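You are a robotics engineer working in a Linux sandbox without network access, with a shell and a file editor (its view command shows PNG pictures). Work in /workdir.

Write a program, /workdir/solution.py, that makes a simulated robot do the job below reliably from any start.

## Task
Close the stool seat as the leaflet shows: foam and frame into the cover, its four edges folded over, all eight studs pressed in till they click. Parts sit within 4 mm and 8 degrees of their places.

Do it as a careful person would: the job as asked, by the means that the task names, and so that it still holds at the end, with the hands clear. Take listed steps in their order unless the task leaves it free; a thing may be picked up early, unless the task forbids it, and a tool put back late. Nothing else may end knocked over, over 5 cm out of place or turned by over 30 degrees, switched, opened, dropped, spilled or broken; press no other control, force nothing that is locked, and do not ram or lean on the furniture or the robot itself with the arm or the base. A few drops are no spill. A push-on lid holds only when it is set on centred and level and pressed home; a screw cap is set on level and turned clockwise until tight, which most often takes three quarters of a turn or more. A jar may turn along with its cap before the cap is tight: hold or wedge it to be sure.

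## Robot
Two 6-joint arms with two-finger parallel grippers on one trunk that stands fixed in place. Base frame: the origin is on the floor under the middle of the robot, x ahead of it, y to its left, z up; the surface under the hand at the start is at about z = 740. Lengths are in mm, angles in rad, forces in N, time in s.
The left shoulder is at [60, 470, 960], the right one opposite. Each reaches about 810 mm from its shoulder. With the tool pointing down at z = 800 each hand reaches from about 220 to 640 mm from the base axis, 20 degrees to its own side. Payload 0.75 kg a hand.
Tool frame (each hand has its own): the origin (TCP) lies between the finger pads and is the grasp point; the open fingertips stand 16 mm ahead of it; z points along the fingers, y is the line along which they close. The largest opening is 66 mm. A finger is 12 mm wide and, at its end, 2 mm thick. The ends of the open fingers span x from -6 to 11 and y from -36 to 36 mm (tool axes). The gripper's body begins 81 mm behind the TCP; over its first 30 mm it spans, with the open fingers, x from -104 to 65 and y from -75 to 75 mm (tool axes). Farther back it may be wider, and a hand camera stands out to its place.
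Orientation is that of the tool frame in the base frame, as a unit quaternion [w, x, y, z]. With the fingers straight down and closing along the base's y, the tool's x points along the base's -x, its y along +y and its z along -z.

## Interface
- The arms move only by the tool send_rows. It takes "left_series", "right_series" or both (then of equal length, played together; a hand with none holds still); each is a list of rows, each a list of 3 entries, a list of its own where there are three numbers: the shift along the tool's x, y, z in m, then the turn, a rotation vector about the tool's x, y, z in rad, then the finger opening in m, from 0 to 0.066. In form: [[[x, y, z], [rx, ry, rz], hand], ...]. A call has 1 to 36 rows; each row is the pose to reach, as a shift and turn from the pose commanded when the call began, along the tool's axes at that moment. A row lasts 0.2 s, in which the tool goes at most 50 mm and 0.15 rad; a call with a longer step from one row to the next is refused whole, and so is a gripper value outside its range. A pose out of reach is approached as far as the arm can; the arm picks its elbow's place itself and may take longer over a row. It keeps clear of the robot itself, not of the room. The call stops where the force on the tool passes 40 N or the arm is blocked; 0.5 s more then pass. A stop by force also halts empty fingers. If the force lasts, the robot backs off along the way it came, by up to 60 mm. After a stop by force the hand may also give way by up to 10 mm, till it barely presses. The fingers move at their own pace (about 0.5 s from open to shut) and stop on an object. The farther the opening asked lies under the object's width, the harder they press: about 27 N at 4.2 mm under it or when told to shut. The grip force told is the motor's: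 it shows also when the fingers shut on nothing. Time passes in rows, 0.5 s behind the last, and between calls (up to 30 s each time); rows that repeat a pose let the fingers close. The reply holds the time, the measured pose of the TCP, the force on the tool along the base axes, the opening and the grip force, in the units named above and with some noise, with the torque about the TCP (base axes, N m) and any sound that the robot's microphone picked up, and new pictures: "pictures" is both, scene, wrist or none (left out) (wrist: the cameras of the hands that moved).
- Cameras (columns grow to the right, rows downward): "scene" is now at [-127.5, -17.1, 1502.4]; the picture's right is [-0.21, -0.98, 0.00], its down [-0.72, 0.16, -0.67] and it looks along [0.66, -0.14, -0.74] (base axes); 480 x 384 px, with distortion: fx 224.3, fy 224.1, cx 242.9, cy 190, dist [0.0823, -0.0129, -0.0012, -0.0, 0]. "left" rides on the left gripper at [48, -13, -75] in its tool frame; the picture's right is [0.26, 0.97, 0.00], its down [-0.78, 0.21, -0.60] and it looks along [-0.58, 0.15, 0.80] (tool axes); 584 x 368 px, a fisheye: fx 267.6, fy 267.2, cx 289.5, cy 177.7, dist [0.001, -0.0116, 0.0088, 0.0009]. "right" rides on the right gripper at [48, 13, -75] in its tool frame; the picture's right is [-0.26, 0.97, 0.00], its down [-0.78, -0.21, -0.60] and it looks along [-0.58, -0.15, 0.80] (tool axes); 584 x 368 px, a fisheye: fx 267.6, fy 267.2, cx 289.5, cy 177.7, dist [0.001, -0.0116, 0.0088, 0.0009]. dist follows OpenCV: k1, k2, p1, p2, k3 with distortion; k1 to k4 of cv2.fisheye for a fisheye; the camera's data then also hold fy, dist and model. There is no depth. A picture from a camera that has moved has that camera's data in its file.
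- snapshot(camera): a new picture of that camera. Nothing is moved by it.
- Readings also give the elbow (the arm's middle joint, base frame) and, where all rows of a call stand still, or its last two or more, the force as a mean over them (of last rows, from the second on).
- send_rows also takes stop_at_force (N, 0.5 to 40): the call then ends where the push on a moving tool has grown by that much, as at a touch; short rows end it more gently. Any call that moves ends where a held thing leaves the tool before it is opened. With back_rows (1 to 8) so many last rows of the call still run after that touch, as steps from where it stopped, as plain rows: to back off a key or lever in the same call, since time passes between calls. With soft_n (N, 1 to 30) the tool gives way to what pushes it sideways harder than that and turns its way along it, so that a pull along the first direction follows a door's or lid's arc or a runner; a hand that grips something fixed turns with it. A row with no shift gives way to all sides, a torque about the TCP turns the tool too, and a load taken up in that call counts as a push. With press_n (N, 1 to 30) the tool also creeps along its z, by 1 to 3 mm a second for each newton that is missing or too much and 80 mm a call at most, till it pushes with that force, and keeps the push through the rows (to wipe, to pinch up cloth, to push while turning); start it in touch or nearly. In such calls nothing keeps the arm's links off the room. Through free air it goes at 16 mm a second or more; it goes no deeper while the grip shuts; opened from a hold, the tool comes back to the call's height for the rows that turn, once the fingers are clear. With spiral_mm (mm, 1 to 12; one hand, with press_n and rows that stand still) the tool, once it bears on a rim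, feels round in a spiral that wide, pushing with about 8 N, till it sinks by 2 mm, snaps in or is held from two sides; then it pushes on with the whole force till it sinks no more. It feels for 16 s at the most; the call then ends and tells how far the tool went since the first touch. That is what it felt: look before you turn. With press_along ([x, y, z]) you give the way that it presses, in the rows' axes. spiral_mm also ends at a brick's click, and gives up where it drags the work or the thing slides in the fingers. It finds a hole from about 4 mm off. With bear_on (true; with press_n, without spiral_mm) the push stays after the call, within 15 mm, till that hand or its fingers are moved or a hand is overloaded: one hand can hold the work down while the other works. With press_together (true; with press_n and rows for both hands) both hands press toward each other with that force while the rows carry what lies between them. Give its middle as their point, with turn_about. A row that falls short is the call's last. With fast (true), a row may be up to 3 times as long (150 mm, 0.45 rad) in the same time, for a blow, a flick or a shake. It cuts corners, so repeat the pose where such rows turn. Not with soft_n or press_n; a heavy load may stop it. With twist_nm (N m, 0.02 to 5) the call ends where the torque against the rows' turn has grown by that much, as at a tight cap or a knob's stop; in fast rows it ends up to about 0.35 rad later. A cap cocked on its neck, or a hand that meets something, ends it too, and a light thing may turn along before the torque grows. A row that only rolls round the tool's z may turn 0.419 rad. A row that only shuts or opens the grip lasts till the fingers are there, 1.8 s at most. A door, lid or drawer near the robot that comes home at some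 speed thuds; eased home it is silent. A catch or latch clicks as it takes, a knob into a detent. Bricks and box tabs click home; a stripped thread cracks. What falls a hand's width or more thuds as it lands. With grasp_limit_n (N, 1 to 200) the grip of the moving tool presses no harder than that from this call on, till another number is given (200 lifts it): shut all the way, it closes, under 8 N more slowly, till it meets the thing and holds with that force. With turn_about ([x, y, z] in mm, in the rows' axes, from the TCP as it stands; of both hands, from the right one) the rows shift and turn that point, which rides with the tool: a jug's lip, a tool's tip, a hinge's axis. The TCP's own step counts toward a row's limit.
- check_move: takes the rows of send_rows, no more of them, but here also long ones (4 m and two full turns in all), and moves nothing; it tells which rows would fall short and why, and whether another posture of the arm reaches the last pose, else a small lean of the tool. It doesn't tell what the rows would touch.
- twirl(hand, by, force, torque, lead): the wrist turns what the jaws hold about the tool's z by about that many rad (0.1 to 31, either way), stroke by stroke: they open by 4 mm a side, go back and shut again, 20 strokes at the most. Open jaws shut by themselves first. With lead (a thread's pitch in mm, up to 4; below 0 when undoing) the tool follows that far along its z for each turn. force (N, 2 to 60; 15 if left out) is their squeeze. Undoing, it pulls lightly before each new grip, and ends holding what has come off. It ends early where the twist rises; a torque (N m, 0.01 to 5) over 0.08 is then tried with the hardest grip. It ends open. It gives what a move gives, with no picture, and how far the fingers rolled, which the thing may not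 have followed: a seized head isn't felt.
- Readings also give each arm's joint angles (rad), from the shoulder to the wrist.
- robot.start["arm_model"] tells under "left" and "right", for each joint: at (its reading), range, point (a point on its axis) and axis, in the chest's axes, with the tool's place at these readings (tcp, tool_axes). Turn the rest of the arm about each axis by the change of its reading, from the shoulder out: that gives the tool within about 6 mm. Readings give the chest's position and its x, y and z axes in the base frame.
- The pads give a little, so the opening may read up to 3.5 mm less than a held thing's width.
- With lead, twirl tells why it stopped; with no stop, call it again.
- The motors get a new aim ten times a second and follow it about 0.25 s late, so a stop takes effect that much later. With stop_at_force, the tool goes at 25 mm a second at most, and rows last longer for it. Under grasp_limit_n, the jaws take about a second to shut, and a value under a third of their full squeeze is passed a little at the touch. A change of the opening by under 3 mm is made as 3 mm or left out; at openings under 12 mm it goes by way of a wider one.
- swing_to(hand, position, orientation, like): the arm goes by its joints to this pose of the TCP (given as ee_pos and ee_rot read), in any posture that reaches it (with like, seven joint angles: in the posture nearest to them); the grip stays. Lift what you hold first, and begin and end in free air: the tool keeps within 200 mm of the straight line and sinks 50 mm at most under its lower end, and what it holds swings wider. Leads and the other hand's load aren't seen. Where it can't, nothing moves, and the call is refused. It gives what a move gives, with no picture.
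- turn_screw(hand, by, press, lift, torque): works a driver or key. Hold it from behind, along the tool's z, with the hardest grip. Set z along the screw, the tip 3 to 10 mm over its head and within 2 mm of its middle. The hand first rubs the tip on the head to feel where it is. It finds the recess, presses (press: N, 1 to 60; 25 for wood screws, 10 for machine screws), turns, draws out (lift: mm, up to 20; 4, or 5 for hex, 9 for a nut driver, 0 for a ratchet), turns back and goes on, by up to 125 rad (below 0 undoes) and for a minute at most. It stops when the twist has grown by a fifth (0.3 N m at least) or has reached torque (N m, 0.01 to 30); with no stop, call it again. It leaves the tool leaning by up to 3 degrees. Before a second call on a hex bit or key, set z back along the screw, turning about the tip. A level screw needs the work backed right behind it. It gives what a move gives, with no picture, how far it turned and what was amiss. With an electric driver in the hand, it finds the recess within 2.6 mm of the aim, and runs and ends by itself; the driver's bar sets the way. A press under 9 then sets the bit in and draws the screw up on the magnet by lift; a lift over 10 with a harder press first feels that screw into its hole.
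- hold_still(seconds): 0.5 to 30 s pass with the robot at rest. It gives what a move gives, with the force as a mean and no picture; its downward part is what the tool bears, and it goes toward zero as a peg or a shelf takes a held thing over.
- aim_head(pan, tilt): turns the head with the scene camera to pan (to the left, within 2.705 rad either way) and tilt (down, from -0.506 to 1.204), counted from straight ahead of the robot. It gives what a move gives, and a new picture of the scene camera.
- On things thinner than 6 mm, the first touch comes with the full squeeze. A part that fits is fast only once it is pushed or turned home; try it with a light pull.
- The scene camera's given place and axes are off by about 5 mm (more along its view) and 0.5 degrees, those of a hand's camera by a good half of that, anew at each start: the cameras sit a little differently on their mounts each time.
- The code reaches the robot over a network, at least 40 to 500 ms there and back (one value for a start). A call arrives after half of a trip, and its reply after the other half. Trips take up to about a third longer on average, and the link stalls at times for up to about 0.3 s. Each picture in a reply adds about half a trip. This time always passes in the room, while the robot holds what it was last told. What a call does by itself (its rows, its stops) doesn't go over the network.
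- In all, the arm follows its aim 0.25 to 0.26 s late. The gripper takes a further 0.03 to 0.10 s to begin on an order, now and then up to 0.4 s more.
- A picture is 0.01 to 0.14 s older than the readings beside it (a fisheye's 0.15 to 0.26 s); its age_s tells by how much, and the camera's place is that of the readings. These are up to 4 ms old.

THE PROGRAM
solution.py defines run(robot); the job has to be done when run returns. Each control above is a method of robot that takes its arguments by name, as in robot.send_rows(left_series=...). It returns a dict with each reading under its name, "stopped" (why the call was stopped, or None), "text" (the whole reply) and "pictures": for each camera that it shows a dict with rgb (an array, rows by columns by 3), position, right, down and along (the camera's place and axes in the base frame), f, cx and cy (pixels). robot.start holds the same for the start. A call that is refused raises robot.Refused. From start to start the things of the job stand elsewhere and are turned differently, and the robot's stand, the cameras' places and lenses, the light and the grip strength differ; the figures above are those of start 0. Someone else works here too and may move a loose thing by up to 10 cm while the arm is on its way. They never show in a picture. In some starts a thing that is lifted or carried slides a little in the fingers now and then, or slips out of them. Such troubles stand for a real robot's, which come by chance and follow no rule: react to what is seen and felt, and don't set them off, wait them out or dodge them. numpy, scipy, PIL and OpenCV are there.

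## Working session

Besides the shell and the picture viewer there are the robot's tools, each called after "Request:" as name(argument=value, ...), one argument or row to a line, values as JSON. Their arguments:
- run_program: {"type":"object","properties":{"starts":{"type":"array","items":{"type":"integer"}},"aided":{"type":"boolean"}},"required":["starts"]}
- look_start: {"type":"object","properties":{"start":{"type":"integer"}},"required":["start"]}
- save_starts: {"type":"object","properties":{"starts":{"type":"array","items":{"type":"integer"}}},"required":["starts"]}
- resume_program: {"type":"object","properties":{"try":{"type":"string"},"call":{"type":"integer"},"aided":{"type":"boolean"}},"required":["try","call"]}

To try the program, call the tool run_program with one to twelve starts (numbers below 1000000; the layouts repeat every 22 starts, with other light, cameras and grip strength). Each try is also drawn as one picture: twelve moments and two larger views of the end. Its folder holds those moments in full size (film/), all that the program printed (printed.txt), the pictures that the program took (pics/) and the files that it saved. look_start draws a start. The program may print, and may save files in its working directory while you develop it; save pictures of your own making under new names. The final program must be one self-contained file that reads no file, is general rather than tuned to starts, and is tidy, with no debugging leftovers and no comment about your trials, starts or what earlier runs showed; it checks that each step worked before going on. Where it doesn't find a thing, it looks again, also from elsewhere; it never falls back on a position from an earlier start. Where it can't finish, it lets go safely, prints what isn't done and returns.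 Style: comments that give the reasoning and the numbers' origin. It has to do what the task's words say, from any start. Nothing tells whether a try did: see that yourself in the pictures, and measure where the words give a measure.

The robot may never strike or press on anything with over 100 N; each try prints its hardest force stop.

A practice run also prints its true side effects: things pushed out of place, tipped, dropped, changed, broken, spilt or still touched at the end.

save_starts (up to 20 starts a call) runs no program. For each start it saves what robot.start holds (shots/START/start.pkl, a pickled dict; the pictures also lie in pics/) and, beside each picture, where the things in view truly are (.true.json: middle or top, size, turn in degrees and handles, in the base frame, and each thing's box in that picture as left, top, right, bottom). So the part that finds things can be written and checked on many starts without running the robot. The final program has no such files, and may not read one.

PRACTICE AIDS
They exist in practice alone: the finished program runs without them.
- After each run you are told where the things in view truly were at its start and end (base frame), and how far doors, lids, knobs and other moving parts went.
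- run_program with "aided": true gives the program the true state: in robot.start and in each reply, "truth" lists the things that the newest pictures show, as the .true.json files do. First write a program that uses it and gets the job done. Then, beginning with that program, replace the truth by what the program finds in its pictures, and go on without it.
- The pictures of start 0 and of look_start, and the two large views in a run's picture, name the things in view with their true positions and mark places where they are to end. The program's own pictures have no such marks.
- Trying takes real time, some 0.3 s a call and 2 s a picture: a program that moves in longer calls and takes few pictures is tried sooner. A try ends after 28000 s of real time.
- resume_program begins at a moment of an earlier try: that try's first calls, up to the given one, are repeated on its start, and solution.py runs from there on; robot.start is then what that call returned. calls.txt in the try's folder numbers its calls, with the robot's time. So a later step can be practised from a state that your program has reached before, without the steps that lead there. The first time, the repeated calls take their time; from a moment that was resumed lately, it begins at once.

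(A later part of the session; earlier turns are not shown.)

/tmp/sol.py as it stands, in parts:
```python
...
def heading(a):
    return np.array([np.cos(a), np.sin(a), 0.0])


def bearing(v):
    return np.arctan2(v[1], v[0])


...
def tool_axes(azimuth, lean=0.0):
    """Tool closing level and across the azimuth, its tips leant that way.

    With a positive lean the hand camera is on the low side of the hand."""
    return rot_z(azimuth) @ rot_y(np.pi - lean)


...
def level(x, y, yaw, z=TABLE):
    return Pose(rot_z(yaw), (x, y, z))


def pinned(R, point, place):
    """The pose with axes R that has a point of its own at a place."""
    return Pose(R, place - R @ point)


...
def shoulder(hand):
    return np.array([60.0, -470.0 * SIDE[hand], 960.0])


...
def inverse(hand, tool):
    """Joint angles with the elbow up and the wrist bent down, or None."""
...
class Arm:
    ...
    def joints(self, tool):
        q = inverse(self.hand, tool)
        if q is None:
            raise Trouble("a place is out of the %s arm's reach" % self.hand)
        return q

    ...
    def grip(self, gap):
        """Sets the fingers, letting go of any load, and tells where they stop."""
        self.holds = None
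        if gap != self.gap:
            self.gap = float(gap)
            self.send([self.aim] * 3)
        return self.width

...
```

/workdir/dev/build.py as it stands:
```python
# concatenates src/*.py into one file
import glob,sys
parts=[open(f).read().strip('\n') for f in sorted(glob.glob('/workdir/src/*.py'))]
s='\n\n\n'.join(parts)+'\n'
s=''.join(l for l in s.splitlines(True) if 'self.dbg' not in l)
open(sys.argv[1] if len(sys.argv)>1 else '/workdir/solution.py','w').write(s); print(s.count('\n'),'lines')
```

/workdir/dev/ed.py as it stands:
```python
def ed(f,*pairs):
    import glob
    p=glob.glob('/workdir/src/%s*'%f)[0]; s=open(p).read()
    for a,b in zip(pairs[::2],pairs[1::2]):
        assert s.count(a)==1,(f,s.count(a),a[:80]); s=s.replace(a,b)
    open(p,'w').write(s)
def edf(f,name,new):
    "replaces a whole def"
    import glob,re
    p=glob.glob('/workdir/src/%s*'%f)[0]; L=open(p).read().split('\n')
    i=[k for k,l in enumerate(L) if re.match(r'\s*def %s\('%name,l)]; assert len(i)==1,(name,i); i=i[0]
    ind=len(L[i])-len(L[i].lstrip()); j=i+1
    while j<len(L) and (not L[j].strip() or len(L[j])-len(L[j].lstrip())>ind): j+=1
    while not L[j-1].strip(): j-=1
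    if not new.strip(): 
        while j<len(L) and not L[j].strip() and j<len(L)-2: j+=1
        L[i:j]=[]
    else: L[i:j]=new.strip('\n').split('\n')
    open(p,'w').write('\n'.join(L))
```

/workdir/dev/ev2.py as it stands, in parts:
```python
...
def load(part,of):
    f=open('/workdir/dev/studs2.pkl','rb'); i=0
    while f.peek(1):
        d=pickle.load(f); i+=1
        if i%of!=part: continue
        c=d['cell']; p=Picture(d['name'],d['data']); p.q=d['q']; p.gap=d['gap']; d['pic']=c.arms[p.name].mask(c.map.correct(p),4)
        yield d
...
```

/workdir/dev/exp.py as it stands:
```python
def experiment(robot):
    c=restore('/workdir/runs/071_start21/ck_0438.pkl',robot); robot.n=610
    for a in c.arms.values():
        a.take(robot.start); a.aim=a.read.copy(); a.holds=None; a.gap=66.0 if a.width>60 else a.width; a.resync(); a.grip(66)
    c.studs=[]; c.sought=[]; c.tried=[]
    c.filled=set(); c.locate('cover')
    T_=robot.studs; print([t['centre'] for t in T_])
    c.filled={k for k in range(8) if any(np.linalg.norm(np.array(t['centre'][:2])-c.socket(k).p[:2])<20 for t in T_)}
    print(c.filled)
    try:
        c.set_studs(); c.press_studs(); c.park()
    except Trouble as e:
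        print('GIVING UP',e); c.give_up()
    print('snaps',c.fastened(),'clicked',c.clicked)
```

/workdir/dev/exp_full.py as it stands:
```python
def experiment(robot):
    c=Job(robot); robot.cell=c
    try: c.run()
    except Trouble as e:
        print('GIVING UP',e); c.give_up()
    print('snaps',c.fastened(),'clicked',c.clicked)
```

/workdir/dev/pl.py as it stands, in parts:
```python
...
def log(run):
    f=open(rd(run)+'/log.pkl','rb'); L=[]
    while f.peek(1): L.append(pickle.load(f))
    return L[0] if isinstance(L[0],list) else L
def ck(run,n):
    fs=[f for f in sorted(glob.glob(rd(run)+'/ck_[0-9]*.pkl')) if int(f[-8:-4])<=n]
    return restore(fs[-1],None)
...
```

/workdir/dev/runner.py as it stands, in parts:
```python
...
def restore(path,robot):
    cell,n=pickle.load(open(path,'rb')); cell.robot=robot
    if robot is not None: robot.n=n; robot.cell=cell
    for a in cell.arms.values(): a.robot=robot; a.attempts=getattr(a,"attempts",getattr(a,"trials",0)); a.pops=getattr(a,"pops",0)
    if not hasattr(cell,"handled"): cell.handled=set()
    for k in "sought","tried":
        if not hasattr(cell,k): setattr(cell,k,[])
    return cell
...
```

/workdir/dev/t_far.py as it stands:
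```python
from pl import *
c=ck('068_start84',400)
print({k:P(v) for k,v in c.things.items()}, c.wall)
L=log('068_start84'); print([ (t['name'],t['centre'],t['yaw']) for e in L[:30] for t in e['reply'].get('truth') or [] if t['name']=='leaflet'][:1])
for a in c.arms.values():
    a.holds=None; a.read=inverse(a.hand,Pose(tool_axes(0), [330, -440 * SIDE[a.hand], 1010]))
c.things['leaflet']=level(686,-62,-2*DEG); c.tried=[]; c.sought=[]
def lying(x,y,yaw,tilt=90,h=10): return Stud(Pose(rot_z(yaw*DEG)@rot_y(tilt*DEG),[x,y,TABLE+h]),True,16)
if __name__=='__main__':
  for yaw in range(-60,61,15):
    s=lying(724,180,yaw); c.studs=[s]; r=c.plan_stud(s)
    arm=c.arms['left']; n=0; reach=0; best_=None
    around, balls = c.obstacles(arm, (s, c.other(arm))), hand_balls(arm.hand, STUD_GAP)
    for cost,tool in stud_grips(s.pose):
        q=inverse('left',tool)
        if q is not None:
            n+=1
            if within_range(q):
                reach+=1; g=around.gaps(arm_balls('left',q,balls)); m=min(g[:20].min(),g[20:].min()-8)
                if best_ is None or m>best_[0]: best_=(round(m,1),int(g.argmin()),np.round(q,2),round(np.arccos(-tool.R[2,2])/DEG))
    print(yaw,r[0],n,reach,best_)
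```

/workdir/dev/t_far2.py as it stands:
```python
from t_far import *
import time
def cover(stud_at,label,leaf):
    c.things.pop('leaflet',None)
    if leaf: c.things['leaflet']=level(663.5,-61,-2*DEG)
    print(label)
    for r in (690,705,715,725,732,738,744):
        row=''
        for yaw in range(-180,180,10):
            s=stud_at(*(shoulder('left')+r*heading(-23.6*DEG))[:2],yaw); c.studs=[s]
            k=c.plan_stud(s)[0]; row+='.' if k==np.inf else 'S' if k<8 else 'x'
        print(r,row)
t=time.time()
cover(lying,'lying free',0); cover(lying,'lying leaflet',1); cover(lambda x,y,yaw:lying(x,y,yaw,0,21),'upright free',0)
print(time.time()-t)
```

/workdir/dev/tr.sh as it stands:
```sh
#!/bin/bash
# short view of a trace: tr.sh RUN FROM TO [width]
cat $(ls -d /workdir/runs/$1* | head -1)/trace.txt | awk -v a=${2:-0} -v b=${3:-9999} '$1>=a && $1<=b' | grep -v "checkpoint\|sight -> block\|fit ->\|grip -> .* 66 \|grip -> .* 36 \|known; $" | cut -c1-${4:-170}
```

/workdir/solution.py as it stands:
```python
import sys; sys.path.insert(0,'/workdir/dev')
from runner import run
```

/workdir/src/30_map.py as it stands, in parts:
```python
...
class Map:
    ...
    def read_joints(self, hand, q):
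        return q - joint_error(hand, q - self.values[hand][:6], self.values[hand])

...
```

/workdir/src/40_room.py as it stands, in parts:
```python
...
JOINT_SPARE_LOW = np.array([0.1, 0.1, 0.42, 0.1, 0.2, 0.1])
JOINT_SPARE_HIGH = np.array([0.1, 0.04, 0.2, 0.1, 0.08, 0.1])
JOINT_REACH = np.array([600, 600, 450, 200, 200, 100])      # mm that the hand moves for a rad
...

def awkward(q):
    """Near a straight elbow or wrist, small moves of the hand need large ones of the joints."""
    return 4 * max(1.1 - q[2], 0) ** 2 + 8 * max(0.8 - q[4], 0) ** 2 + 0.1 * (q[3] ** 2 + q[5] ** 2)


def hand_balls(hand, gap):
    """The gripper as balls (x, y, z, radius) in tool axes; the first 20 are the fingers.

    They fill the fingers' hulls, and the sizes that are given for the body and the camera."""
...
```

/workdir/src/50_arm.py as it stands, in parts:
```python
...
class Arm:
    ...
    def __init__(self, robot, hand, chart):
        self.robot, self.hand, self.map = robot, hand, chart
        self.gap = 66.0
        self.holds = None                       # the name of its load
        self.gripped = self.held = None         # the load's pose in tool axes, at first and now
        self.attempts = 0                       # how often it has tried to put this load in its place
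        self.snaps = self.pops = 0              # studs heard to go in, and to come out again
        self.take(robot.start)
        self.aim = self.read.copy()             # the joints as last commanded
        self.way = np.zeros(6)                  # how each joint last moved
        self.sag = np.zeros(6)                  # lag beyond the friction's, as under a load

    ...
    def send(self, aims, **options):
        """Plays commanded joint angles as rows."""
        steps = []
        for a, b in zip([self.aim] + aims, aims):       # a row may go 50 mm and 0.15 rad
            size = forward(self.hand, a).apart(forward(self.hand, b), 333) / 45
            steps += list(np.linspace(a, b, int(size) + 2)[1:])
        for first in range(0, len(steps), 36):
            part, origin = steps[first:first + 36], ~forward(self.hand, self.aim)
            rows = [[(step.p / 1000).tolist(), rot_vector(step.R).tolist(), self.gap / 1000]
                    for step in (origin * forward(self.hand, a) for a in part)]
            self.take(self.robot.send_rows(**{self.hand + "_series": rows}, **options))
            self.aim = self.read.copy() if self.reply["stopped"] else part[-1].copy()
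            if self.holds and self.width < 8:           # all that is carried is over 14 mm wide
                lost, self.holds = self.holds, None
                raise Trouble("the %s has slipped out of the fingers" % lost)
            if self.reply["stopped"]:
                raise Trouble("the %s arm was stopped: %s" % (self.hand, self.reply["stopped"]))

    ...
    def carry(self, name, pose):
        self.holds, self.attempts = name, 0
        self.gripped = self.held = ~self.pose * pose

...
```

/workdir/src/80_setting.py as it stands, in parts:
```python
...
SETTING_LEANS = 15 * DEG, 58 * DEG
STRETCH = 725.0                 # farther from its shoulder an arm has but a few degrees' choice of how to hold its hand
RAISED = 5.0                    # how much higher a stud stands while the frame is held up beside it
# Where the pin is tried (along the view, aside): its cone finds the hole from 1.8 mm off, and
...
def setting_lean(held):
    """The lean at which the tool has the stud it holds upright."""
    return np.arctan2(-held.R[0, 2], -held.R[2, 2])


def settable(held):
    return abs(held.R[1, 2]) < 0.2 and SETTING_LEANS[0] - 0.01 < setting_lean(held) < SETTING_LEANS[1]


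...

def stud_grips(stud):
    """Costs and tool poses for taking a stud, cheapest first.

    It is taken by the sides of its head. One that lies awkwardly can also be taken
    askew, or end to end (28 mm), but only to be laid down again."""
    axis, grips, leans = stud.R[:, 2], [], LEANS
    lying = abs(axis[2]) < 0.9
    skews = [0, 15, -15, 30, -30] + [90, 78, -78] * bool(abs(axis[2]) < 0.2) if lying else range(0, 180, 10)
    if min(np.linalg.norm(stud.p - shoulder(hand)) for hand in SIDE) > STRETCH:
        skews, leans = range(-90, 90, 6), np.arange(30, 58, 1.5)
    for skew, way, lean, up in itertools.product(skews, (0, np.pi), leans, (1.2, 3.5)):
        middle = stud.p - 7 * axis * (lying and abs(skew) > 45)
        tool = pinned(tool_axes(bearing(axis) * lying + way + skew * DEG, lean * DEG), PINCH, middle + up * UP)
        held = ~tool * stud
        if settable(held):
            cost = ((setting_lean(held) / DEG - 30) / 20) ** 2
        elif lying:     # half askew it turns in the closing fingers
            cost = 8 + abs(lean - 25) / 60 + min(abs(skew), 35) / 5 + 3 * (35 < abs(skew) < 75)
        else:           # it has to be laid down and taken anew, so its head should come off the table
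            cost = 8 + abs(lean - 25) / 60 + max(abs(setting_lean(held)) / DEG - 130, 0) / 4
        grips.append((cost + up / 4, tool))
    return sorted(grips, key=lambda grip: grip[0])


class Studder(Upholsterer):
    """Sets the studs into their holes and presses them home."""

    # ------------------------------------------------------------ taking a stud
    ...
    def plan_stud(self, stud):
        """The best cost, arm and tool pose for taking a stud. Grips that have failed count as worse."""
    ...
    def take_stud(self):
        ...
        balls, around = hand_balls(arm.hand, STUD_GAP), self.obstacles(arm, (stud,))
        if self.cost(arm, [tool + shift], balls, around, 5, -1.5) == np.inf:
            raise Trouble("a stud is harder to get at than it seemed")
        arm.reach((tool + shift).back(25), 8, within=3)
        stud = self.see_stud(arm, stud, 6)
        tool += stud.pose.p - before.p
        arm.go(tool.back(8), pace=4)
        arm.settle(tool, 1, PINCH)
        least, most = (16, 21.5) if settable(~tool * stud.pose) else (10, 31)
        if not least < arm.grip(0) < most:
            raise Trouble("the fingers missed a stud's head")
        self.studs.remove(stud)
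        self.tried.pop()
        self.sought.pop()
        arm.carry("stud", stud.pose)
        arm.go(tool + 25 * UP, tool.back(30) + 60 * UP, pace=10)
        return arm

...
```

```bash
cd /workdir/dev && cat ../src/30_map.py | sed -n 1,75p; cat > /tmp/t1.py <<'EOF'
import sys; sys.path.insert(0,'/workdir/dev')
from pl import *
for r in sorted(glob.glob('/workdir/runs/06[78]_*'))+sorted(glob.glob('/workdir/runs/071_*')):
    c=ck(r.split('/')[-1],300); o=''
    for h,b in (('left',-23),('right',23)):
        t=pinned(tool_axes(b*DEG,50*DEG),PINCH,np.r_[(shoulder(h)+725*heading(b*DEG))[:2],751]); q=inverse(h,t)
        o+=' %s'%np.round((c.map.read_joints(h,q)-q)[[1,2,4]]/DEG,1)
    print(r[-12:],o)
L=log('071_start21'); print([j['range'] for j in L[0]['reply'].get('arm_model',{}).get('left',{}).get('joints',[])])
import pickle; s=pickle.load(open(glob.glob('/workdir/shots/*/start.pkl')[0],'rb')); print(s['arm_model']['left'])
EOF
python3 /tmp/t1.py
```

```text
# ---------------------------------------------------------------- self-calibration

# The readings are off by a steady angle in each joint (most in the wrist), by a
# little sag under the hand's weight, and by the camera's seat on the hand. These
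# are the sizes to expect: 6 offsets, 4 sags (rad per m of lever), 3 + 3 for the seat.
ARM_SPREAD = np.r_[np.array([2, 1, 1, 3, 2, 3]) * DEG, np.array([0.5, 0.5, 4, 2]) * DEG,
                   [4.0] * 3, [0.4 * DEG] * 3]
SCENE_SPREAD = np.r_[[6.0] * 3, [0.5 * DEG] * 3]
THING_SPREAD = np.array([40.0, 40.0, 0.3])
SLACK = np.r_[[0.4] * 3, [0.1 * DEG] * 3]       # what this model leaves unexplained


def joint_error(hand, q, values):
    error = values[:6].copy()
    error[1:5] -= values[6:10] * jacobian(hand, q)[2, 1:5] / 1000
    return error


class Sighting:
    """Where a camera saw a thing on the table, or its own fingers (key None), and how surely."""

    def __init__(self, pic, fit, key):
        self.name, self.told, self.q = pic.name, pic.told, pic.q
        self.keys = (pic.name,) if key is None else (pic.name, key)
        self.relative, self.at, self.trust = fit.relative, None, 1.0
        X, across = fit.points[fit.good], fit.across[fit.good]
        uv = pic.pixels(X)
        slope = np.array([((pic.pixels(X + 0.01 * e) - uv) * across).sum(1) / 0.01
                          for e in np.eye(3)]).T
        J = np.c_[slope, np.cross(X, slope), np.ones(len(X))]
        miss = ((uv - fit.uv[fit.good]) * across).sum(1)
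        # Neighbouring edge points err together, so each counts as 0.5 px only.
        doubt = np.linalg.inv(J.T @ J / 0.25 + np.diag(np.r_[[50.0] * 3, [0.3] * 3, 0.3] ** -2))
        self.best = -(doubt @ J.T @ miss / 0.25)[:6]
        self.weight = np.linalg.inv(np.linalg.cholesky(doubt[:6, :6] + np.diag(SLACK**2)))

    def misses(self, chart, values):
        if len(self.keys) == 1:
            expected = ~chart.seat(self.name, values)
        else:
            expected = ~chart.camera(self.name, self.told, self.q, values[:-3]) * level(*values[-3:])
        miss = expected * ~self.relative
        return self.weight @ (np.r_[miss.p, rot_vector(miss.R)] - self.best)


class Map:
    """Estimates the arms' errors, the cameras' seats and the things' poses together.

    Each sighting ties a camera to a thing; all are solved by least squares."""

    def __init__(self, start):
        self.values, self.priors, self.seats, self.sightings = {}, {}, {}, []
        self.add("scene", np.zeros(6), SCENE_SPREAD)
        for hand in SIDE:
            self.add(hand, np.zeros(16), ARM_SPREAD)
            camera = Picture(hand, start["pictures"][hand]).told
            self.seats[hand] = ~forward(hand, read_joints(start, hand)) * camera

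    def add(self, key, values, spread):
        self.values[key] = np.array(values, float)
        self.priors[key] = np.array(values, float), np.array(spread, float)

    def true_joints(self, hand, q):
        return q + joint_error(hand, q, self.values[hand])

    def read_joints(self, hand, q):
        return q - joint_error(hand, q - self.values[hand][:6], self.values[hand])

    def seat(self, hand, values=None):
        """The camera's pose in tool axes."""
        values = self.values[hand] if values is None else values
        return Pose(rot(values[13:16]) @ self.seats[hand].R, self.seats[hand].p + values[10:13])

    def camera(self, name, told, q, values):
        if name == "scene":
/067_start68  [ 0.  -0.3  1.7] [0.5 0.2 2. ]
/067_start69  [0.2 0.3 1.1] [-0.4  0.5 -0. ]
/067_start70  [ 0.2  0.1 -0. ] [ 0.2 -0.1 -1. ]
/067_start71  [-0.   0.4  1. ] [ 0.7 -0.2 -3.4]
/067_start72  [-0.   0.  -2.7] [ 0.1 -0.2 -1.9]
/067_start73  [ 0.2 -0.3 -2. ] [ 0.3 -0.5 -0.1]
/067_start74  [-0.  -0.2 -0.3] [-0.1  0.3 -1.9]
/067_start75  [ 0.3 -0.2  1.3] [ 0.5 -0.2 -0.5]
/067_start76  [0.1 0.2 1.5] [ 0.   0.5 -1.4]
/067_start77  [ 0.1 -0.1  0.1] [-0.2  0.7  2. ]
/067_start78  [ 0.  -0.2 -0.5] [-0.1  0.2 -1.4]
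/067_start79  [-0.2  0.4 -1. ] [ 0.5 -0.1  0.9]
/068_start80  [-0.3  0.6 -1.7] [ 0.2  0.1 -0.3]
/068_start81  [ 0.2 -0.1  0.9] [ 0.3 -0.  -0.9]
/068_start82  [ 0.2 -0.2 -2. ] [ 0.6 -0.4 -1.6]
/068_start83  [0.4 0.1 0.8] [ 0.1 -0.3 -2.4]
/068_start84  [-0.4  0.6 -1.7] [ 0.4 -0.  -1.8]
/068_start85  [ 0.7 -0.9 -1.5] [ 0.2 -0.1  0.4]
/068_start88  [-0.6  0.2 -1.5] [0.2 0.3 0.3]
/068_start89  [-0.1  0.5  2.1] [ 0.4 -0.2 -0.5]
/068_start90  [-0.  -0.3  1.7] [0.5 0.1 2.1]
/068_start91  [0.2 0.4 1.1] [-0.3  0.4  0.2]
/068_start92  [ 0.2  0.  -0.1] [ 0.2 -0.1 -0.9]
/068_start93  [-0.1  0.5  1. ] [ 0.5 -0.1 -3.2]
/071_start21  [0.2 0.2 0.8] [-0.5  0.1 -1.2]
/071_start43  [0.3 0.2 0.7] [-0.6  0.1 -1.1]
/071_start65  [0.3 0.2 0.7] [-0.6  0.1 -1.2]
[]
{'at': [-0.5325, 0.03979, 0.0, 1.59488, 0.00017, 1.5427, -0.5332], 'range': [[-3.05433, 3.05433], [-1.81514, 1.22173], [0.0, 0.0], [0.03491, 3.10669], [-3.05433, 3.05433], [-1.8326, 2.19911], [-3.05433, 3.05433]], 'point': [[60.0, 470.0, -48.1], [60.0, 470.0, 0.0], [60.0, 470.0, 0.0], [121.6, 506.3, 297.4], [293.5, 607.6, 284.6], [379.5, 658.3, 278.2], [376.3, 656.4, 173.5]], 'axis': [[0.0, 0.0, -1.0], [-0.5077, 0.8615, 0.0], [0.0, 0.0, 0.0], [-0.5077, 0.8615, 0.0], [-0.8598, -0.5067, 0.0639], [-0.5077, 0.8615, -0.0002], [0.0308, 0.0184, 0.9994]], 'slides': [False, False, False, False, False, False, False], 'tcp': [373.4, 654.6, 78.6], 'tool_axes': [[-0.9996, 0.0001, 0.03], [-0.0005, 0.9998, -0.0184], [-0.03, -0.0184, -0.9994]]}
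```

```bash
cd /workdir/dev && cat > /tmp/t2.py <<'EOF'
import sys; sys.path.insert(0,'/workdir/dev')
from pl import *
R=[];M=[]
seen=set()
for r in sorted(glob.glob('/workdir/runs/06[5-8]_*'))+sorted(glob.glob('/workdir/runs/071_*')):
    n=r.split('/')[-1]; s=int(n.split('start')[1])
    try: L=log(n)
    except Exception as e: continue
    pts=[]; leaf=None
    for e in L:
        for t in e['reply'].get('truth') or []:
            if not isinstance(t,dict): continue
            if t.get('name')=='leaflet': leaf=t['centre']
            if t.get('name')=='seat stud' and t['centre'][2]<775 and 'take_stud' not in str(e['tag']) or t.get('name')=='seat stud' and t['centre'][2] in (750,754):
                p=np.array(t['centre'][:2])
                if all(np.linalg.norm(p-q[1])>12 for q in pts): pts.append((e['n'],p))
    first=[p for k,p in pts if k<200]; later=[p for k,p in pts if k>=200]
    d=lambda p:min(np.linalg.norm(p-shoulder(h)[:2]) for h in SIDE)
    print(n,s%22,len(first),sorted(round(d(p)) for p in first)[-4:],'later',[(p.tolist(),round(d(p))) for p in later][:3],leaf)
    if s%22 not in seen: seen.add(s%22); R+=[(p,leaf) for p in first]
pickle.dump(R,open('/tmp/R.pkl','wb'))
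rng=np.random.default_rng(0); D=[]
for p,leaf in R:
    for _ in range(2000):
        q=p+rng.uniform(50,100)*heading(rng.uniform(0,7))[:2]
        if leaf and q[0]>leaf[0]-110 and abs(q[1]-leaf[1])<225: continue
        D.append(d(q))
D=np.array(D); print([(x,round((D>x).mean(),4)) for x in (690,705,720,728,740,750,760)])
EOF
python3 /tmp/t2.py | tail -45
```

```text
065_start54 10 8 [609, 616, 619, 650] later [] [747.0, 10.0, 873.0]
065_start55 11 8 [640, 690, 694, 703] later [([380.0, 210.0], 412), ([366.0, 341.0], 332)] [691.0, -75.0, 873.0]
065_start56 12 8 [647, 655, 713, 729] later [] [795.0, -48.0, 873.0]
065_start57 13 8 [592, 617, 623, 660] later [([448.0, -445.0], 389), ([358.0, 339.0], 326)] [727.0, -40.0, 873.0]
065_start58 14 8 [634, 647, 677, 678] later [] [770.0, -4.0, 873.0]
065_start59 15 8 [640, 657, 696, 703] later [([640.0, -227.0], 629), ([366.0, -345.0], 331), ([662.0, 237.0], 646)] [748.0, -98.0, 873.0]
065_start60 16 8 [667, 678, 692, 734] later [([442.0, 293.0], 421)] [795.0, 3.0, 873.0]
065_start61 17 8 [649, 688, 708, 708] later [([487.0, 311.0], 456), ([425.0, 354.0], 383), ([361.0, 352.0], 323)] [774.0, -37.0, 873.0]
065_start62 18 8 [600, 621, 649, 669] later [([401.0, 148.0], 469), ([456.0, -250.0], 453), ([618.0, -340.0], 573)] [735.0, -114.0, 873.0]
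065_start63 19 8 [649, 683, 686, 724] later [([637.0, -84.0], 694), ([377.0, 346.0], 340), ([402.0, -332.0], 369)] [781.0, -37.0, 873.0]
065_start66 0 8 [638, 674, 674, 718] later [([446.0, 269.0], 435)] [792.0, -99.0, 873.0]
065_start67 1 8 [650, 656, 668, 720] later [([649.0, 327.0], 606), ([640.0, 304.0], 603), ([645.0, 355.0], 596)] [791.0, -132.0, 873.0]
066_start67 1 0 [] later [([442.0, -248.0], 442)] [791.0, -132.0, 873.0]
067_start68 2 8 [624, 638, 646, 690] later [] [769.0, -35.0, 873.0]
067_start69 3 8 [609, 645, 677, 696] later [] [729.0, -29.0, 873.0]
067_start70 4 8 [620, 668, 686, 707] later [] [736.0, -101.0, 873.0]
067_start71 5 8 [586, 605, 651, 654] later [([455.0, 170.0], 496), ([361.0, 351.0], 324)] [757.0, -22.0, 873.0]
067_start72 6 10 [608, 651, 670, 698] later [([361.0, 302.0], 345), ([367.0, -291.0], 355), ([566.0, 66.0], 647)] [743.0, -43.0, 873.0]
067_start73 7 9 [607, 610, 621, 683] later [([595.0, 176.0], 610), ([367.0, -343.0], 332), ([361.0, 292.0], 350)] [767.0, -36.0, 873.0]
067_start74 8 8 [648, 652, 682, 693] later [([408.0, -292.0], 391)] [793.0, -75.0, 873.0]
067_start75 9 8 [631, 684, 711, 715] later [] [775.0, -48.0, 873.0]
067_start76 10 8 [609, 616, 619, 650] later [([692.0, 405.0], 635), ([387.0, 265.0], 386)] [747.0, 10.0, 873.0]
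067_start77 11 8 [640, 690, 694, 703] later [] [691.0, -75.0, 873.0]
067_start78 12 8 [647, 655, 713, 729] later [] [795.0, -48.0, 873.0]
067_start79 13 8 [592, 617, 623, 660] later [] [727.0, -40.0, 873.0]
068_start80 14 8 [634, 647, 677, 678] later [] [770.0, -4.0, 873.0]
068_start81 15 8 [640, 657, 696, 703] later [([597.0, -77.0], 665), ([357.0, -327.0], 330)] [748.0, -98.0, 873.0]
068_start82 16 9 [668, 678, 692, 734] later [([407.0, -223.0], 426), ([374.0, -307.0], 354)] [795.0, 3.0, 873.0]
068_start83 17 8 [649, 688, 708, 708] later [([360.0, 352.0], 322), ([400.0, 352.0], 360)] [774.0, -37.0, 873.0]
068_start84 18 8 [600, 621, 649, 669] later [] [735.0, -114.0, 873.0]
068_start85 19 8 [649, 683, 686, 724] later [([372.0, 344.0], 336)] [781.0, -37.0, 873.0]
068_start88 0 8 [638, 674, 675, 718] later [([365.0, 343.0], 330)] [792.0, -98.0, 873.0]
068_start89 1 8 [650, 656, 668, 720] later [([635.0, 281.0], 605), ([358.0, 350.0], 321), ([388.0, 344.0], 351)] [791.0, -132.0, 873.0]
068_start90 2 8 [624, 638, 645, 690] later [] [769.0, -35.0, 873.0]
068_start91 3 8 [609, 645, 677, 696] later [([637.0, -317.0], 597), ([657.0, -333.0], 613), ([363.0, -346.0], 327)] [729.0, -29.0, 873.0]
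068_start92 4 8 [620, 668, 686, 707] later [] [736.0, -101.0, 873.0]
068_start93 5 8 [586, 605, 651, 654] later [([360.0, 351.0], 323)] [757.0, -22.0, 873.0]
071_start21 21 8 [575, 582, 625, 640] later [([591.0, 505.0], 532)] [761.0, -64.0, 873.0]
071_start43 21 8 [575, 582, 625, 640] later [([620.0, -335.0], 576)] [761.0, -64.0, 873.0]
071_start65 21 8 [575, 582, 625, 640] later [] [761.0, -64.0, 873.0]
[(690, np.float64(0.172)), (705, np.float64(0.1279)), (720, np.float64(0.0909)), (728, np.float64(0.0743)), (740, np.float64(0.0526)), (750, np.float64(0.0377)), (760, np.float64(0.026))]
```

```bash
cd /workdir/dev && cat > /tmp/e2.py <<'EOF'
import sys; sys.path.insert(0,'/workdir/dev')
from ed import *
ed('40','''JOINT_SPARE_HIGH = np.array([0.1, 0.04, 0.2, 0.1, 0.08, 0.1])''','''JOINT_SPARE_HIGH = np.array([0.1, 0.008, 0.2, 0.1, 0.08, 0.1])''')
edf('40','awkward','''
def awkward(q):
    """Near a straight elbow or wrist, small moves of the hand need large ones of the joints.

    The shoulder's last 0.04 rad, which give 17 mm more reach, leave no room for corrections."""
    return (4 * max(1.1 - q[2], 0) ** 2 + 8 * max(0.8 - q[4], 0) ** 2 + 0.1 * (q[3] ** 2 + q[5] ** 2)
            + 150 * max(q[1] - JOINT_HIGH[1] + 0.04, 0))
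''')
ed('50','''        steps = []
        for a, b in zip([self.aim] + aims, aims):''','''        steps, aims = [], [np.minimum(aim, JOINT_HIGH - 0.002) for aim in aims]
        for a, b in zip([self.aim] + aims, aims):''')
edf('80','stud_grips','''
def stud_grips(stud):
    """Costs and tool poses for taking a stud, cheapest first.

    It is taken by the sides of its head. One that lies awkwardly can also be taken
    askew, or end to end (28 mm), but only to be laid down again. For a far one
    the choice is finer, and the very ends of the fingers may have to do."""
    axis, grips = stud.R[:, 2], []
    lying = abs(axis[2]) < 0.9
    skews = [0, 15, -15, 30, -30] + [90, 78, -78] * bool(abs(axis[2]) < 0.2) if lying else range(0, 180, 10)
    choices = skews, (0, np.pi), LEANS, (1.2, 3.5), (0,)
    if min(np.linalg.norm(stud.p - shoulder(hand)) for hand in SIDE) > STRETCH:
        choices = range(-90, 90, 6), (0, np.pi), range(30, 58, 2), (1.2, 3.5), (0, 4)
    for skew, way, lean, up, short in itertools.product(*choices):
        azimuth = bearing(axis) * lying + way + skew * DEG
        middle = stud.p - 7 * axis * (lying and abs(skew) > 45)
        tool = pinned(tool_axes(azimuth, lean * DEG), PINCH, middle + up * UP - short * heading(azimuth))
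        held = ~tool * stud
        if settable(held):
            cost = ((setting_lean(held) / DEG - 30) / 20) ** 2
        elif lying:     # half askew it turns in the closing fingers
            cost = 8 + abs(lean - 25) / 60 + min(abs(skew), 35) / 5 + 3 * (35 < abs(skew) < 75)
        else:           # it has to be laid down and taken anew, so its head should come off the table
            cost = 8 + abs(lean - 25) / 60 + max(abs(setting_lean(held)) / DEG - 130, 0) / 4
        grips.append((cost + up / 4 + short, tool))
    return sorted(grips, key=lambda grip: grip[0])
''')
EOF
python3 /tmp/e2.py && sed -i 's/for r in (690,705,715,725,732,738,744)/for r in (705,725,732,738,744,748,752)/' t_far2.py && time python3 t_far2.py
```

```text
{'cover': '(369.7 -14.5 741.1 y88.9 t0.1)', 'leaflet': '(637.5 -105.1 739.9 y-5.4 t0.0)', 'block left': '(542.0 301.3 739.7 y89.9 t0.1)', 'block right': '(539.7 -359.8 741.2 y89.5 t0.2)'} -618.0
[('leaflet', [735.0, -114.0, 873.0], -95.0)]
lying free
705 xxxxxxxxxxxxxxxxxxxxxxxxxxxxxxxxxxxx
725 xxxxxxxxxxxxxxxxxxxxxxxxxxxxxxxxxxxx
732 xxxxxxxxxxxxxxxxxxxxxxxxxxxxxxxxxxxx
738 xxxxxxxxxxxxxxxxxxxxxxxxxxxxxxxxxxxx
744 .......xxxxxx.x..x.xxxxx.....x..x..x
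748 ............x.......x...............
752 ....................................
lying leaflet
705 xxxxxxxxxxxxxxxxxxxxxxxxxxxxxxxxxxxx
725 xxxxxxxxxxxxxxxxxxxxxxxxxxxxxxxxxxxx
732 xxxxxxxxxxxxxxxxxxxxxxxxxxxxxxxxxxxx
738 xxxxxxxxxxxxxxxxxxxxxxxxxxxxxxxxxxxx
744 .......xxxxx..x..x.xxxx......x..x..x
748 ....................x...............
752 ....................................
upright free
705 SSSSSSSSSSSSSSSSSSSSSSSSSSSSSSSSSSSS
725 SSSSSSSSSSSSSSSSSSSSSSSSSSSSSSSSSSSS
732 SSSSSSSSSSSSSSSSSSSSSSSSSSSSSSSSSSSS
738 SSSSSSSSSSSSSSSSSSSSSSSSSSSSSSSSSSSS
744 xxxxxxxxxxxxxxxxxxxxxxxxxxxxxxxxxxxx
748 xxxxxxxxxxxxxxxxxxxxxxxxxxxxxxxxxxxx
752 ....................................
164.97361636161804
real	2m46.131s
user	2m45.038s
sys	0m0.145s
```

```bash
cd /workdir/dev && cat > /tmp/e3.py <<'EOF'
import sys; sys.path.insert(0,'/workdir/dev')
from ed import *
edf('80','stud_grips','''
def far_off(stud):
    """Beyond 725 mm an arm has but a few degrees' choice of how to hold its hand."""
    return min(np.linalg.norm(stud.p - shoulder(hand)) for hand in SIDE) > 725


def stud_grips(stud):
    """Costs and tool poses for taking a stud, cheapest first.

    It is taken by the sides of its head. One that lies awkwardly can also be taken
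    askew, or end to end (28 mm), but only to be laid down again. For a far one the
    choice is finer, and the fingers may stop 4 mm short, or 13 mm short on its pin."""
    axis, grips = stud.R[:, 2], []
    lying = abs(axis[2]) < 0.9
    skews = [0, 15, -15, 30, -30] + [90, 78, -78] * bool(abs(axis[2]) < 0.2) if lying else range(0, 180, 10)
    choices = skews, (0, np.pi), LEANS, (1.2, 3.5), (0,)
    if far_off(stud):
        choices = range(-90, 90, 6), (0, np.pi), range(30, 58, 2), (1.2, 3.5), (0, 4, 13)
    for skew, way, lean, up, short in itertools.product(*choices):
        azimuth = bearing(axis) * lying + way + skew * DEG
        if short < 13:
            middle = stud.p - 7 * axis * (lying and abs(skew) > 45) - short * heading(azimuth)
        elif axis @ heading(azimuth) > 0.75:
            middle = stud.p - short * axis
        else:
            continue
        tool = pinned(tool_axes(azimuth, lean * DEG), PINCH, middle + up * UP)
        held = ~tool * stud
        if settable(held):
            cost = ((setting_lean(held) / DEG - 30) / 20) ** 2
        elif lying:     # half askew it turns in the closing fingers
            cost = 8 + abs(lean - 25) / 60 + min(abs(skew), 35) / 5 + 3 * (35 < abs(skew) < 75)
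        else:           # it has to be laid down and taken anew, so its head should come off the table
            cost = 8 + abs(lean - 25) / 60 + max(abs(setting_lean(held)) / DEG - 130, 0) / 4
        grips.append((cost + up / 4 + min(short, 5), tool))
    return sorted(grips, key=lambda grip: grip[0])
''')
ed('80','''STRETCH = 725.0                 # farther from its shoulder an arm has but a few degrees' choice of how to hold its hand
''','',
'''else (10, 31)
''','''else (3 if far_off(stud.pose) else 16, 30)
''')
ed('50','''            if self.holds and self.width < 8:           # all that is carried is over 14 mm wide
''','''            if self.holds and self.width < self.empty:
''',
'''        self.attempts = 0                       # how''','''        self.empty = 0.0                        # the opening under which the load is lost
        self.attempts = 0                       # how''',
'''        self.holds, self.attempts = name, 0
''','''        self.holds, self.attempts, self.empty = name, 0, min(self.width / 2, 8)
''')
EOF
python3 /tmp/e3.py && sed -i 's/a.pops=getattr(a,"pops",0)/a.pops=getattr(a,"pops",0); a.empty=getattr(a,"empty",8)/' runner.py && cat > /tmp/t3.py <<'EOF'
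import sys; sys.path.insert(0,'/workdir/dev')
from t_far import *
import time
c.things['leaflet']=level(663.5,-61,-2*DEG)
for r in (744,752):
    row=''; t=time.time()
    for yaw in range(-90,50,10):
        s=lying(*(shoulder('left')+r*heading(-23.6*DEG))[:2],yaw,90,8); c.studs=[s]
        k=c.plan_stud(s)[0]; row+=' %.0f'%k
    print(r,row,(time.time()-t)/14)
EOF
python3 /tmp/t3.py; grep -n "carry(" ../src/*.py; grep -n "arm.width\|\.width" ../src/70_parts.py
```

```text
{'cover': '(369.7 -14.5 741.1 y88.9 t0.1)', 'leaflet': '(637.5 -105.1 739.9 y-5.4 t0.0)', 'block left': '(542.0 301.3 739.7 y89.9 t0.1)', 'block right': '(539.7 -359.8 741.2 y89.5 t0.2)'} -618.0
[('leaflet', [735.0, -114.0, 873.0], -95.0)]
744  30 30 31 25 22 19 18 20 22 29 31 29 31 inf 0.3490500620433262
752  inf inf inf inf inf inf inf inf inf inf inf inf inf inf 0.2693770272391183
../src/50_arm.py:99:    def carry(self, name, pose):
../src/70_parts.py:153:        arm.carry(name, self.things[name])
../src/80_setting.py:206:        arm.carry("stud", stud.pose)
```

Request:
resume_program(
  try="069_start21",
  call=610,
  aided=true,
)

```text
start 21: the program ran to its end; ended at 1740 s after 260 calls; force stops 0; side effects: none; picture: runs/073_start21/film.png
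truly, at the start (base frame, mm): sewn seat cover middle [391.0, -12.0, 764.0], turned -84.0 degrees; cored foam cushion middle [345.0, 299.0, 760.0], turned 2.0 degrees; webbed stool frame middle [353.0, -422.0, 750.0], turned -6.0 degrees; seat stud middle [605.0, 427.0, 754.0], turned -163.0 degrees; seat stud middle [637.0, 193.0, 754.0], turned -29.0 degrees; seat stud middle [554.0, 176.0, 754.0], turned 102.0 degrees; seat stud middle [514.0, 408.0, 754.0], turned -123.0 degrees; seat stud middle [611.0, -283.0, 754.0], turned -115.0 degrees; seat stud middle [608.0, -399.0, 754.0], turned 77.0 degrees; left cover edge middle [374.0, 147.0, 790.0], turned to 132.0 degrees (shut 0.0, open 140.0); front cover edge middle [246.0, -28.0, 790.0], turned to 132.0 degrees (shut 0.0, open 140.0); right cover edge middle [408.0, -172.0, 790.0], turned to 132.0 degrees (shut 0.0, open 140.0); back cover edge middle [536.0, 3.0, 790.0], turned to 132.0 degrees (shut 0.0, open 140.0); stud block middle [546.0, 300.0, 752.0], turned -90.0 degrees; stud block middle [546.0, -360.0, 752.0], turned -90.0 degrees
truly, at the end (base frame, mm): sewn seat cover middle [371.0, 6.0, 764.0], turned -90.0 degrees; cored foam cushion middle [372.0, 6.0, 764.0], turned -90.0 degrees; webbed stool frame middle [370.0, 6.0, 794.0], turned 90.0 degrees; seat stud middle [268.0, 76.0, 806.0], turned 143.0 degrees; seat stud middle [472.0, 77.0, 806.0], turned -38.0 degrees; seat stud middle [312.0, 123.0, 806.0], turned 168.0 degrees; seat stud middle [428.0, 123.0, 806.0], turned -55.0 degrees; seat stud middle [429.0, -111.0, 806.0], turned -90.0 degrees; seat stud middle [473.0, -63.0, 806.0], turned 164.0 degrees; seat stud middle [269.0, -64.0, 806.0], turned 94.0 degrees; seat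 stud middle [313.0, -111.0, 806.0], turned 101.0 degrees; stud block middle [546.0, -360.0, 752.0], turned -90.0 degrees; stud block middle [546.0, 300.0, 752.0], turned -90.0 degrees; right cover edge middle [372.0, -122.0, 803.0], turned to -0.0 degrees (shut 0.0, open 140.0); left cover edge middle [371.0, 134.0, 803.0], turned to -0.0 degrees (shut 0.0, open 140.0); notched rail middle [418.0, 785.0, 764.0], turned -90.0 degrees
truly, parts that move: left cover edge turns from 0 (shut) to 140 (open) degrees: 132 at the start, -0 to 132 on the way, -0 at the end; front cover edge turns from 0 (shut) to 140 (open) degrees: 132 at the start, -0 to 132 on the way, -0 at the end; right cover edge turns from 0 (shut) to 140 (open) degrees: 132 at the start, -0 to 132 on the way, -0 at the end; back cover edge turns from 0 (shut) to 140 (open) degrees: 132 at the start, -0 to 132 on the way, -0 at the end
[[272.0, 77.0, 807.0], [316.0, 124.0, 807.0], [432.0, 123.0, 807.0], [430.0, -112.0, 807.0], [475.0, -65.0, 807.0], [270.0, -63.0, 807.0], [314.0, -110.0, 807.0]]
{0, 1, 3, 4, 5, 6, 7}
snaps 8 clicked {0, 1, 2, 3, 4, 5, 6, 7}
calls 870 pics 32 real 567 s cpu 15
```

```bash
cd /workdir && dev/tr.sh 073_start21 0 700 220 | head -50; sed -n 140,160p src/70_parts.py
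```

```text
 613 locate -> cover(374.8 0.6 740.3 y89.1 t0.0)T(374 5 764 y-91 t0)
 613 set_stud
 613   take_stud
 613     sweep 1 14
 614       locate -> cover(374.7 0.5 740.3 y89.1 t0.0)T(374 5 764 y-91 t0)
 621       note_studs -> 1 known; (739 172 749 t86 p0)
 621     study stud(739.1 171.6 748.9 y-9.2 t86.4) sure=True pin=0
 623         note_studs -> 1 known; (737 170 749 t88 p10)
 623       see_stud -> stud(737.4 169.9 748.7 y-10.5 t88.1) sure=True pin=10T(724 180 750 t90)
 626       note_studs -> 1 known; (739 169 750 t89 p10)
 626     see_stud -> stud(739.0 169.1 749.7 y-10.3 t88.8) sure=True pin=10
 629       note_studs -> 1 known; (738 169 752 t87 p10)
 629     see_stud -> stud(737.9 169.5 751.5 y-10.7 t86.8) sure=True pin=10T(724 180 750 t90)
 634     grip -> left 0 18.6 at [728.29 170.63 748.99] F[-14.6   7.7   5.3]
 635   lay_down left
 644   study stud(360.3 339.3 752.1 y90.2 t85.9) sure=False pin=0
 647       note_studs -> 1 known; (367 331 748 t90 p13)
 647     see_stud -> stud(366.9 330.8 747.7 y89.2 t89.5) sure=True pin=13T(360 331 750 t90)
 647 set_stud
 647   take_stud
 650       note_studs -> 1 known; (363 333 747 t91 p16)
 650     see_stud -> stud(363.3 332.7 746.7 y-94.5 t91.0) sure=True pin=16T(360 331 750 t90)
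 652       note_studs -> 1 known; (363 333 748 t91 p16)
 652     see_stud -> stud(363.5 333.3 747.9 y-95.4 t90.6) sure=True pin=16T(360 331 750 t90)
 657     grip -> left 0 18.5 at [363.06 331.   745.42] F[0.7 1.1 2.7]
 659   see_held -> held[ 2.89  0.55 11.15] lean 55.6 True world(362.6 351.6 833.4 y-124.3 t90.6) tip[361.92 330.62 833.65]T(359 349 833 t90)
 659   plan_setting -> [2, -0.06684336480808095]
 661     see_held -> held[ 2.96  0.49 10.84] lean 55.9 True world(483.7 68.6 860.7 y-3.7 t24.3) tip[475.03  68.64 841.6 ]T(480 74 853 t24)
 661   see_eyelet -> [477.05  69.52 809.03]
 665     see_held -> held[ 3.05  0.4  10.73] lean 56.0 True world(476.7 67.8 838.7 y-3.8 t0.3) tip[476.6   67.84 817.74]T(476 73 830 t1)
 665   see_eyelet -> [478.79  69.1  808.97]
 675   lower -> False 0.5@6.2/0.0 0.2@3.8/0.0 0.1@3.8/0.0 0.8@0.9/0.0 0.7@-1.0/0.0 0.2@-1.8/0.0 0.5@-1.8/0.0 0.5@-3.8/1.0 1.2@-5.7/2.1 1.3@-7.0/3.8 Fz[ 4  4  3  3  4  3  3  4  9 11]
 679     see_held -> held[ 2.99  0.41 10.8 ] lean 56.1 True world(479.5 70.0 839.2 y-3.6 t0.5) tip[479.58  70.18 818.18]T(479 76 831 t1)
 679   see_eyelet -> [478.73  68.93 810.85]
 691   lower -> True 2.1@7.0/0.0 1.2@5.2/0.0 1.1@1.3/0.0 1.1@-1.5/0.0 1.2@-2.3/0.0 1.4@-2.3/0.0 0.6@-2.5/0.0 0.2@-4.3/1.2 0.9@-9.4/-0.9 0.1@-10.1/-1.1 0.3@-11.9/-1.6 0.0@-12.8/-0.9 Fz[3 3 2 3 4 2 2 3 3 4 4 4]
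 694   see_seated -> (478.7 69.6 814.7 y89.1 t0.6)T(476 75 807 t0)
 694 draw_cover [367.   0. 740.]
 694 press_stud 0
 695   clamp right (44.4 99.0 67.4 y0.0 t150.0) 0
 697     see_seated -> (268.5 74.9 814.8 y89.1 t0.6)T(272 77 807 t0)
            arm, grip = self.plan_part(name, Pose(self.things["cover"].R, FAR))
        self.park(self.other(arm))
        arm.grip(GRIP_GAPS[name])
        self.travel(arm, (self.things[name] * grip).back(70))
        self.confirm(arm, name)
        arm.reach((self.things[name] * grip).back(32))
        self.confirm(arm, name, 6)
        tool = self.things[name] * grip
        arm.reach(tool.back(22), 6)
        arm.go(tool, pace=6)
        low, high = (10, 32) if name == "foam" else (45, 58)    # the bridge gives, the rail does not
        if not low < arm.grip(0) < high:
            raise Trouble("the fingers missed the %s" % name)
        arm.carry(name, self.things[name])
        self.handled.add(name)
        arm.go(tool + 3 * UP, tool + (self.way_out(name) + 3 * UP), pace=5, free=False)
        arm.go(arm.pose + 105 * UP, pace=12)
        return arm

    def set_aside(self, arm):
        """Sets a part down on free table, near where it was taken but out of the cover's way."""
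```

```bash
cd /workdir && cp dev/exp_full.py dev/exp.py && python3 dev/build.py && awk 'length>120' solution.py; wc -l solution.py; python3 -m pyflakes solution.py 2>&1 | head; diff dev/solution_069.py solution.py
```

```text
2487 lines
2487 solution.py
python3.13: No module named pyflakes
704c704
< JOINT_SPARE_HIGH = np.array([0.1, 0.04, 0.2, 0.1, 0.08, 0.1])
---
> JOINT_SPARE_HIGH = np.array([0.1, 0.008, 0.2, 0.1, 0.08, 0.1])
714,715c714,718
<     """Near a straight elbow or wrist, small moves of the hand need large ones of the joints."""
<     return 4 * max(1.1 - q[2], 0) ** 2 + 8 * max(0.8 - q[4], 0) ** 2 + 0.1 * (q[3] ** 2 + q[5] ** 2)
---
>     """Near a straight elbow or wrist, small moves of the hand need large ones of the joints.
> 
>     The shoulder's last 0.04 rad, which give 17 mm more reach, leave no room for corrections."""
>     return (4 * max(1.1 - q[2], 0) ** 2 + 8 * max(0.8 - q[4], 0) ** 2 + 0.1 * (q[3] ** 2 + q[5] ** 2)
>             + 150 * max(q[1] - JOINT_HIGH[1] + 0.04, 0))
817a821
>         self.empty = 0.0                        # the opening under which the load is lost
858c862
<         steps = []
---
>         steps, aims = [], [np.minimum(aim, JOINT_HIGH - 0.002) for aim in aims]
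868c872
<             if self.holds and self.width < 8:           # all that is carried is over 14 mm wide
---
>             if self.holds and self.width < self.empty:
891c895
<         self.holds, self.attempts = name, 0
---
>         self.holds, self.attempts, self.empty = name, 0, min(self.width / 2, 8)
1950a1955,1959
> def far_off(stud):
>     """Beyond 725 mm an arm has but a few degrees' choice of how to hold its hand."""
>     return min(np.linalg.norm(stud.p - shoulder(hand)) for hand in SIDE) > 725
> 
> 
1955c1964,1965
<     askew, or end to end (28 mm), but only to be laid down again."""
---
>     askew, or end to end (28 mm), but only to be laid down again. For a far one the
>     choice is finer, and the fingers may stop 4 mm short, or 13 mm short on its pin."""
1959,1961c1969,1980
<     for skew, way, lean, up in itertools.product(skews, (0, np.pi), LEANS, (1.2, 3.5)):
<         middle = stud.p - 7 * axis * (lying and abs(skew) > 45)
<         tool = pinned(tool_axes(bearing(axis) * lying + way + skew * DEG, lean * DEG), PINCH, middle + up * UP)
---
>     choices = skews, (0, np.pi), LEANS, (1.2, 3.5), (0,)
>     if far_off(stud):
>         choices = range(-90, 90, 6), (0, np.pi), range(30, 58, 2), (1.2, 3.5), (0, 4, 13)
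>     for skew, way, lean, up, short in itertools.product(*choices):
>         azimuth = bearing(axis) * lying + way + skew * DEG
>         if short < 13:
>             middle = stud.p - 7 * axis * (lying and abs(skew) > 45) - short * heading(azimuth)
>         elif axis @ heading(azimuth) > 0.75:
>             middle = stud.p - short * axis
>         else:
>             continue
>         tool = pinned(tool_axes(azimuth, lean * DEG), PINCH, middle + up * UP)
1965,1968c1984,1988
<         else:       # it has to be laid down and taken anew, so its head should come off the table
<             cost = 8 + abs(lean - 25) / 60 + (min(abs(skew), 35) / 5 if lying
<                                               else max(abs(setting_lean(held)) / DEG - 130, 0) / 4)
<         grips.append((cost + up / 4, tool))
---
>         elif lying:     # half askew it turns in the closing fingers
>             cost = 8 + abs(lean - 25) / 60 + min(abs(skew), 35) / 5 + 3 * (35 < abs(skew) < 75)
>         else:           # it has to be laid down and taken anew, so its head should come off the table
>             cost = 8 + abs(lean - 25) / 60 + max(abs(setting_lean(held)) / DEG - 130, 0) / 4
>         grips.append((cost + up / 4 + min(short, 5), tool))
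2108c2128,2129
<         if not 16 < arm.grip(0) < (21.5 if settable(~tool * stud.pose) else 30):
---
>         least, most = (16, 21.5) if settable(~tool * stud.pose) else (3 if far_off(stud.pose) else 16, 30)
>         if not least < arm.grip(0) < most:
2395c2416
<         if arm.pose.p[2] < TABLE + 130:
---
>         if arm.pose.p[2] < TABLE + 130 and inverse(arm.hand, arm.pose + 60 * UP) is not None:
```

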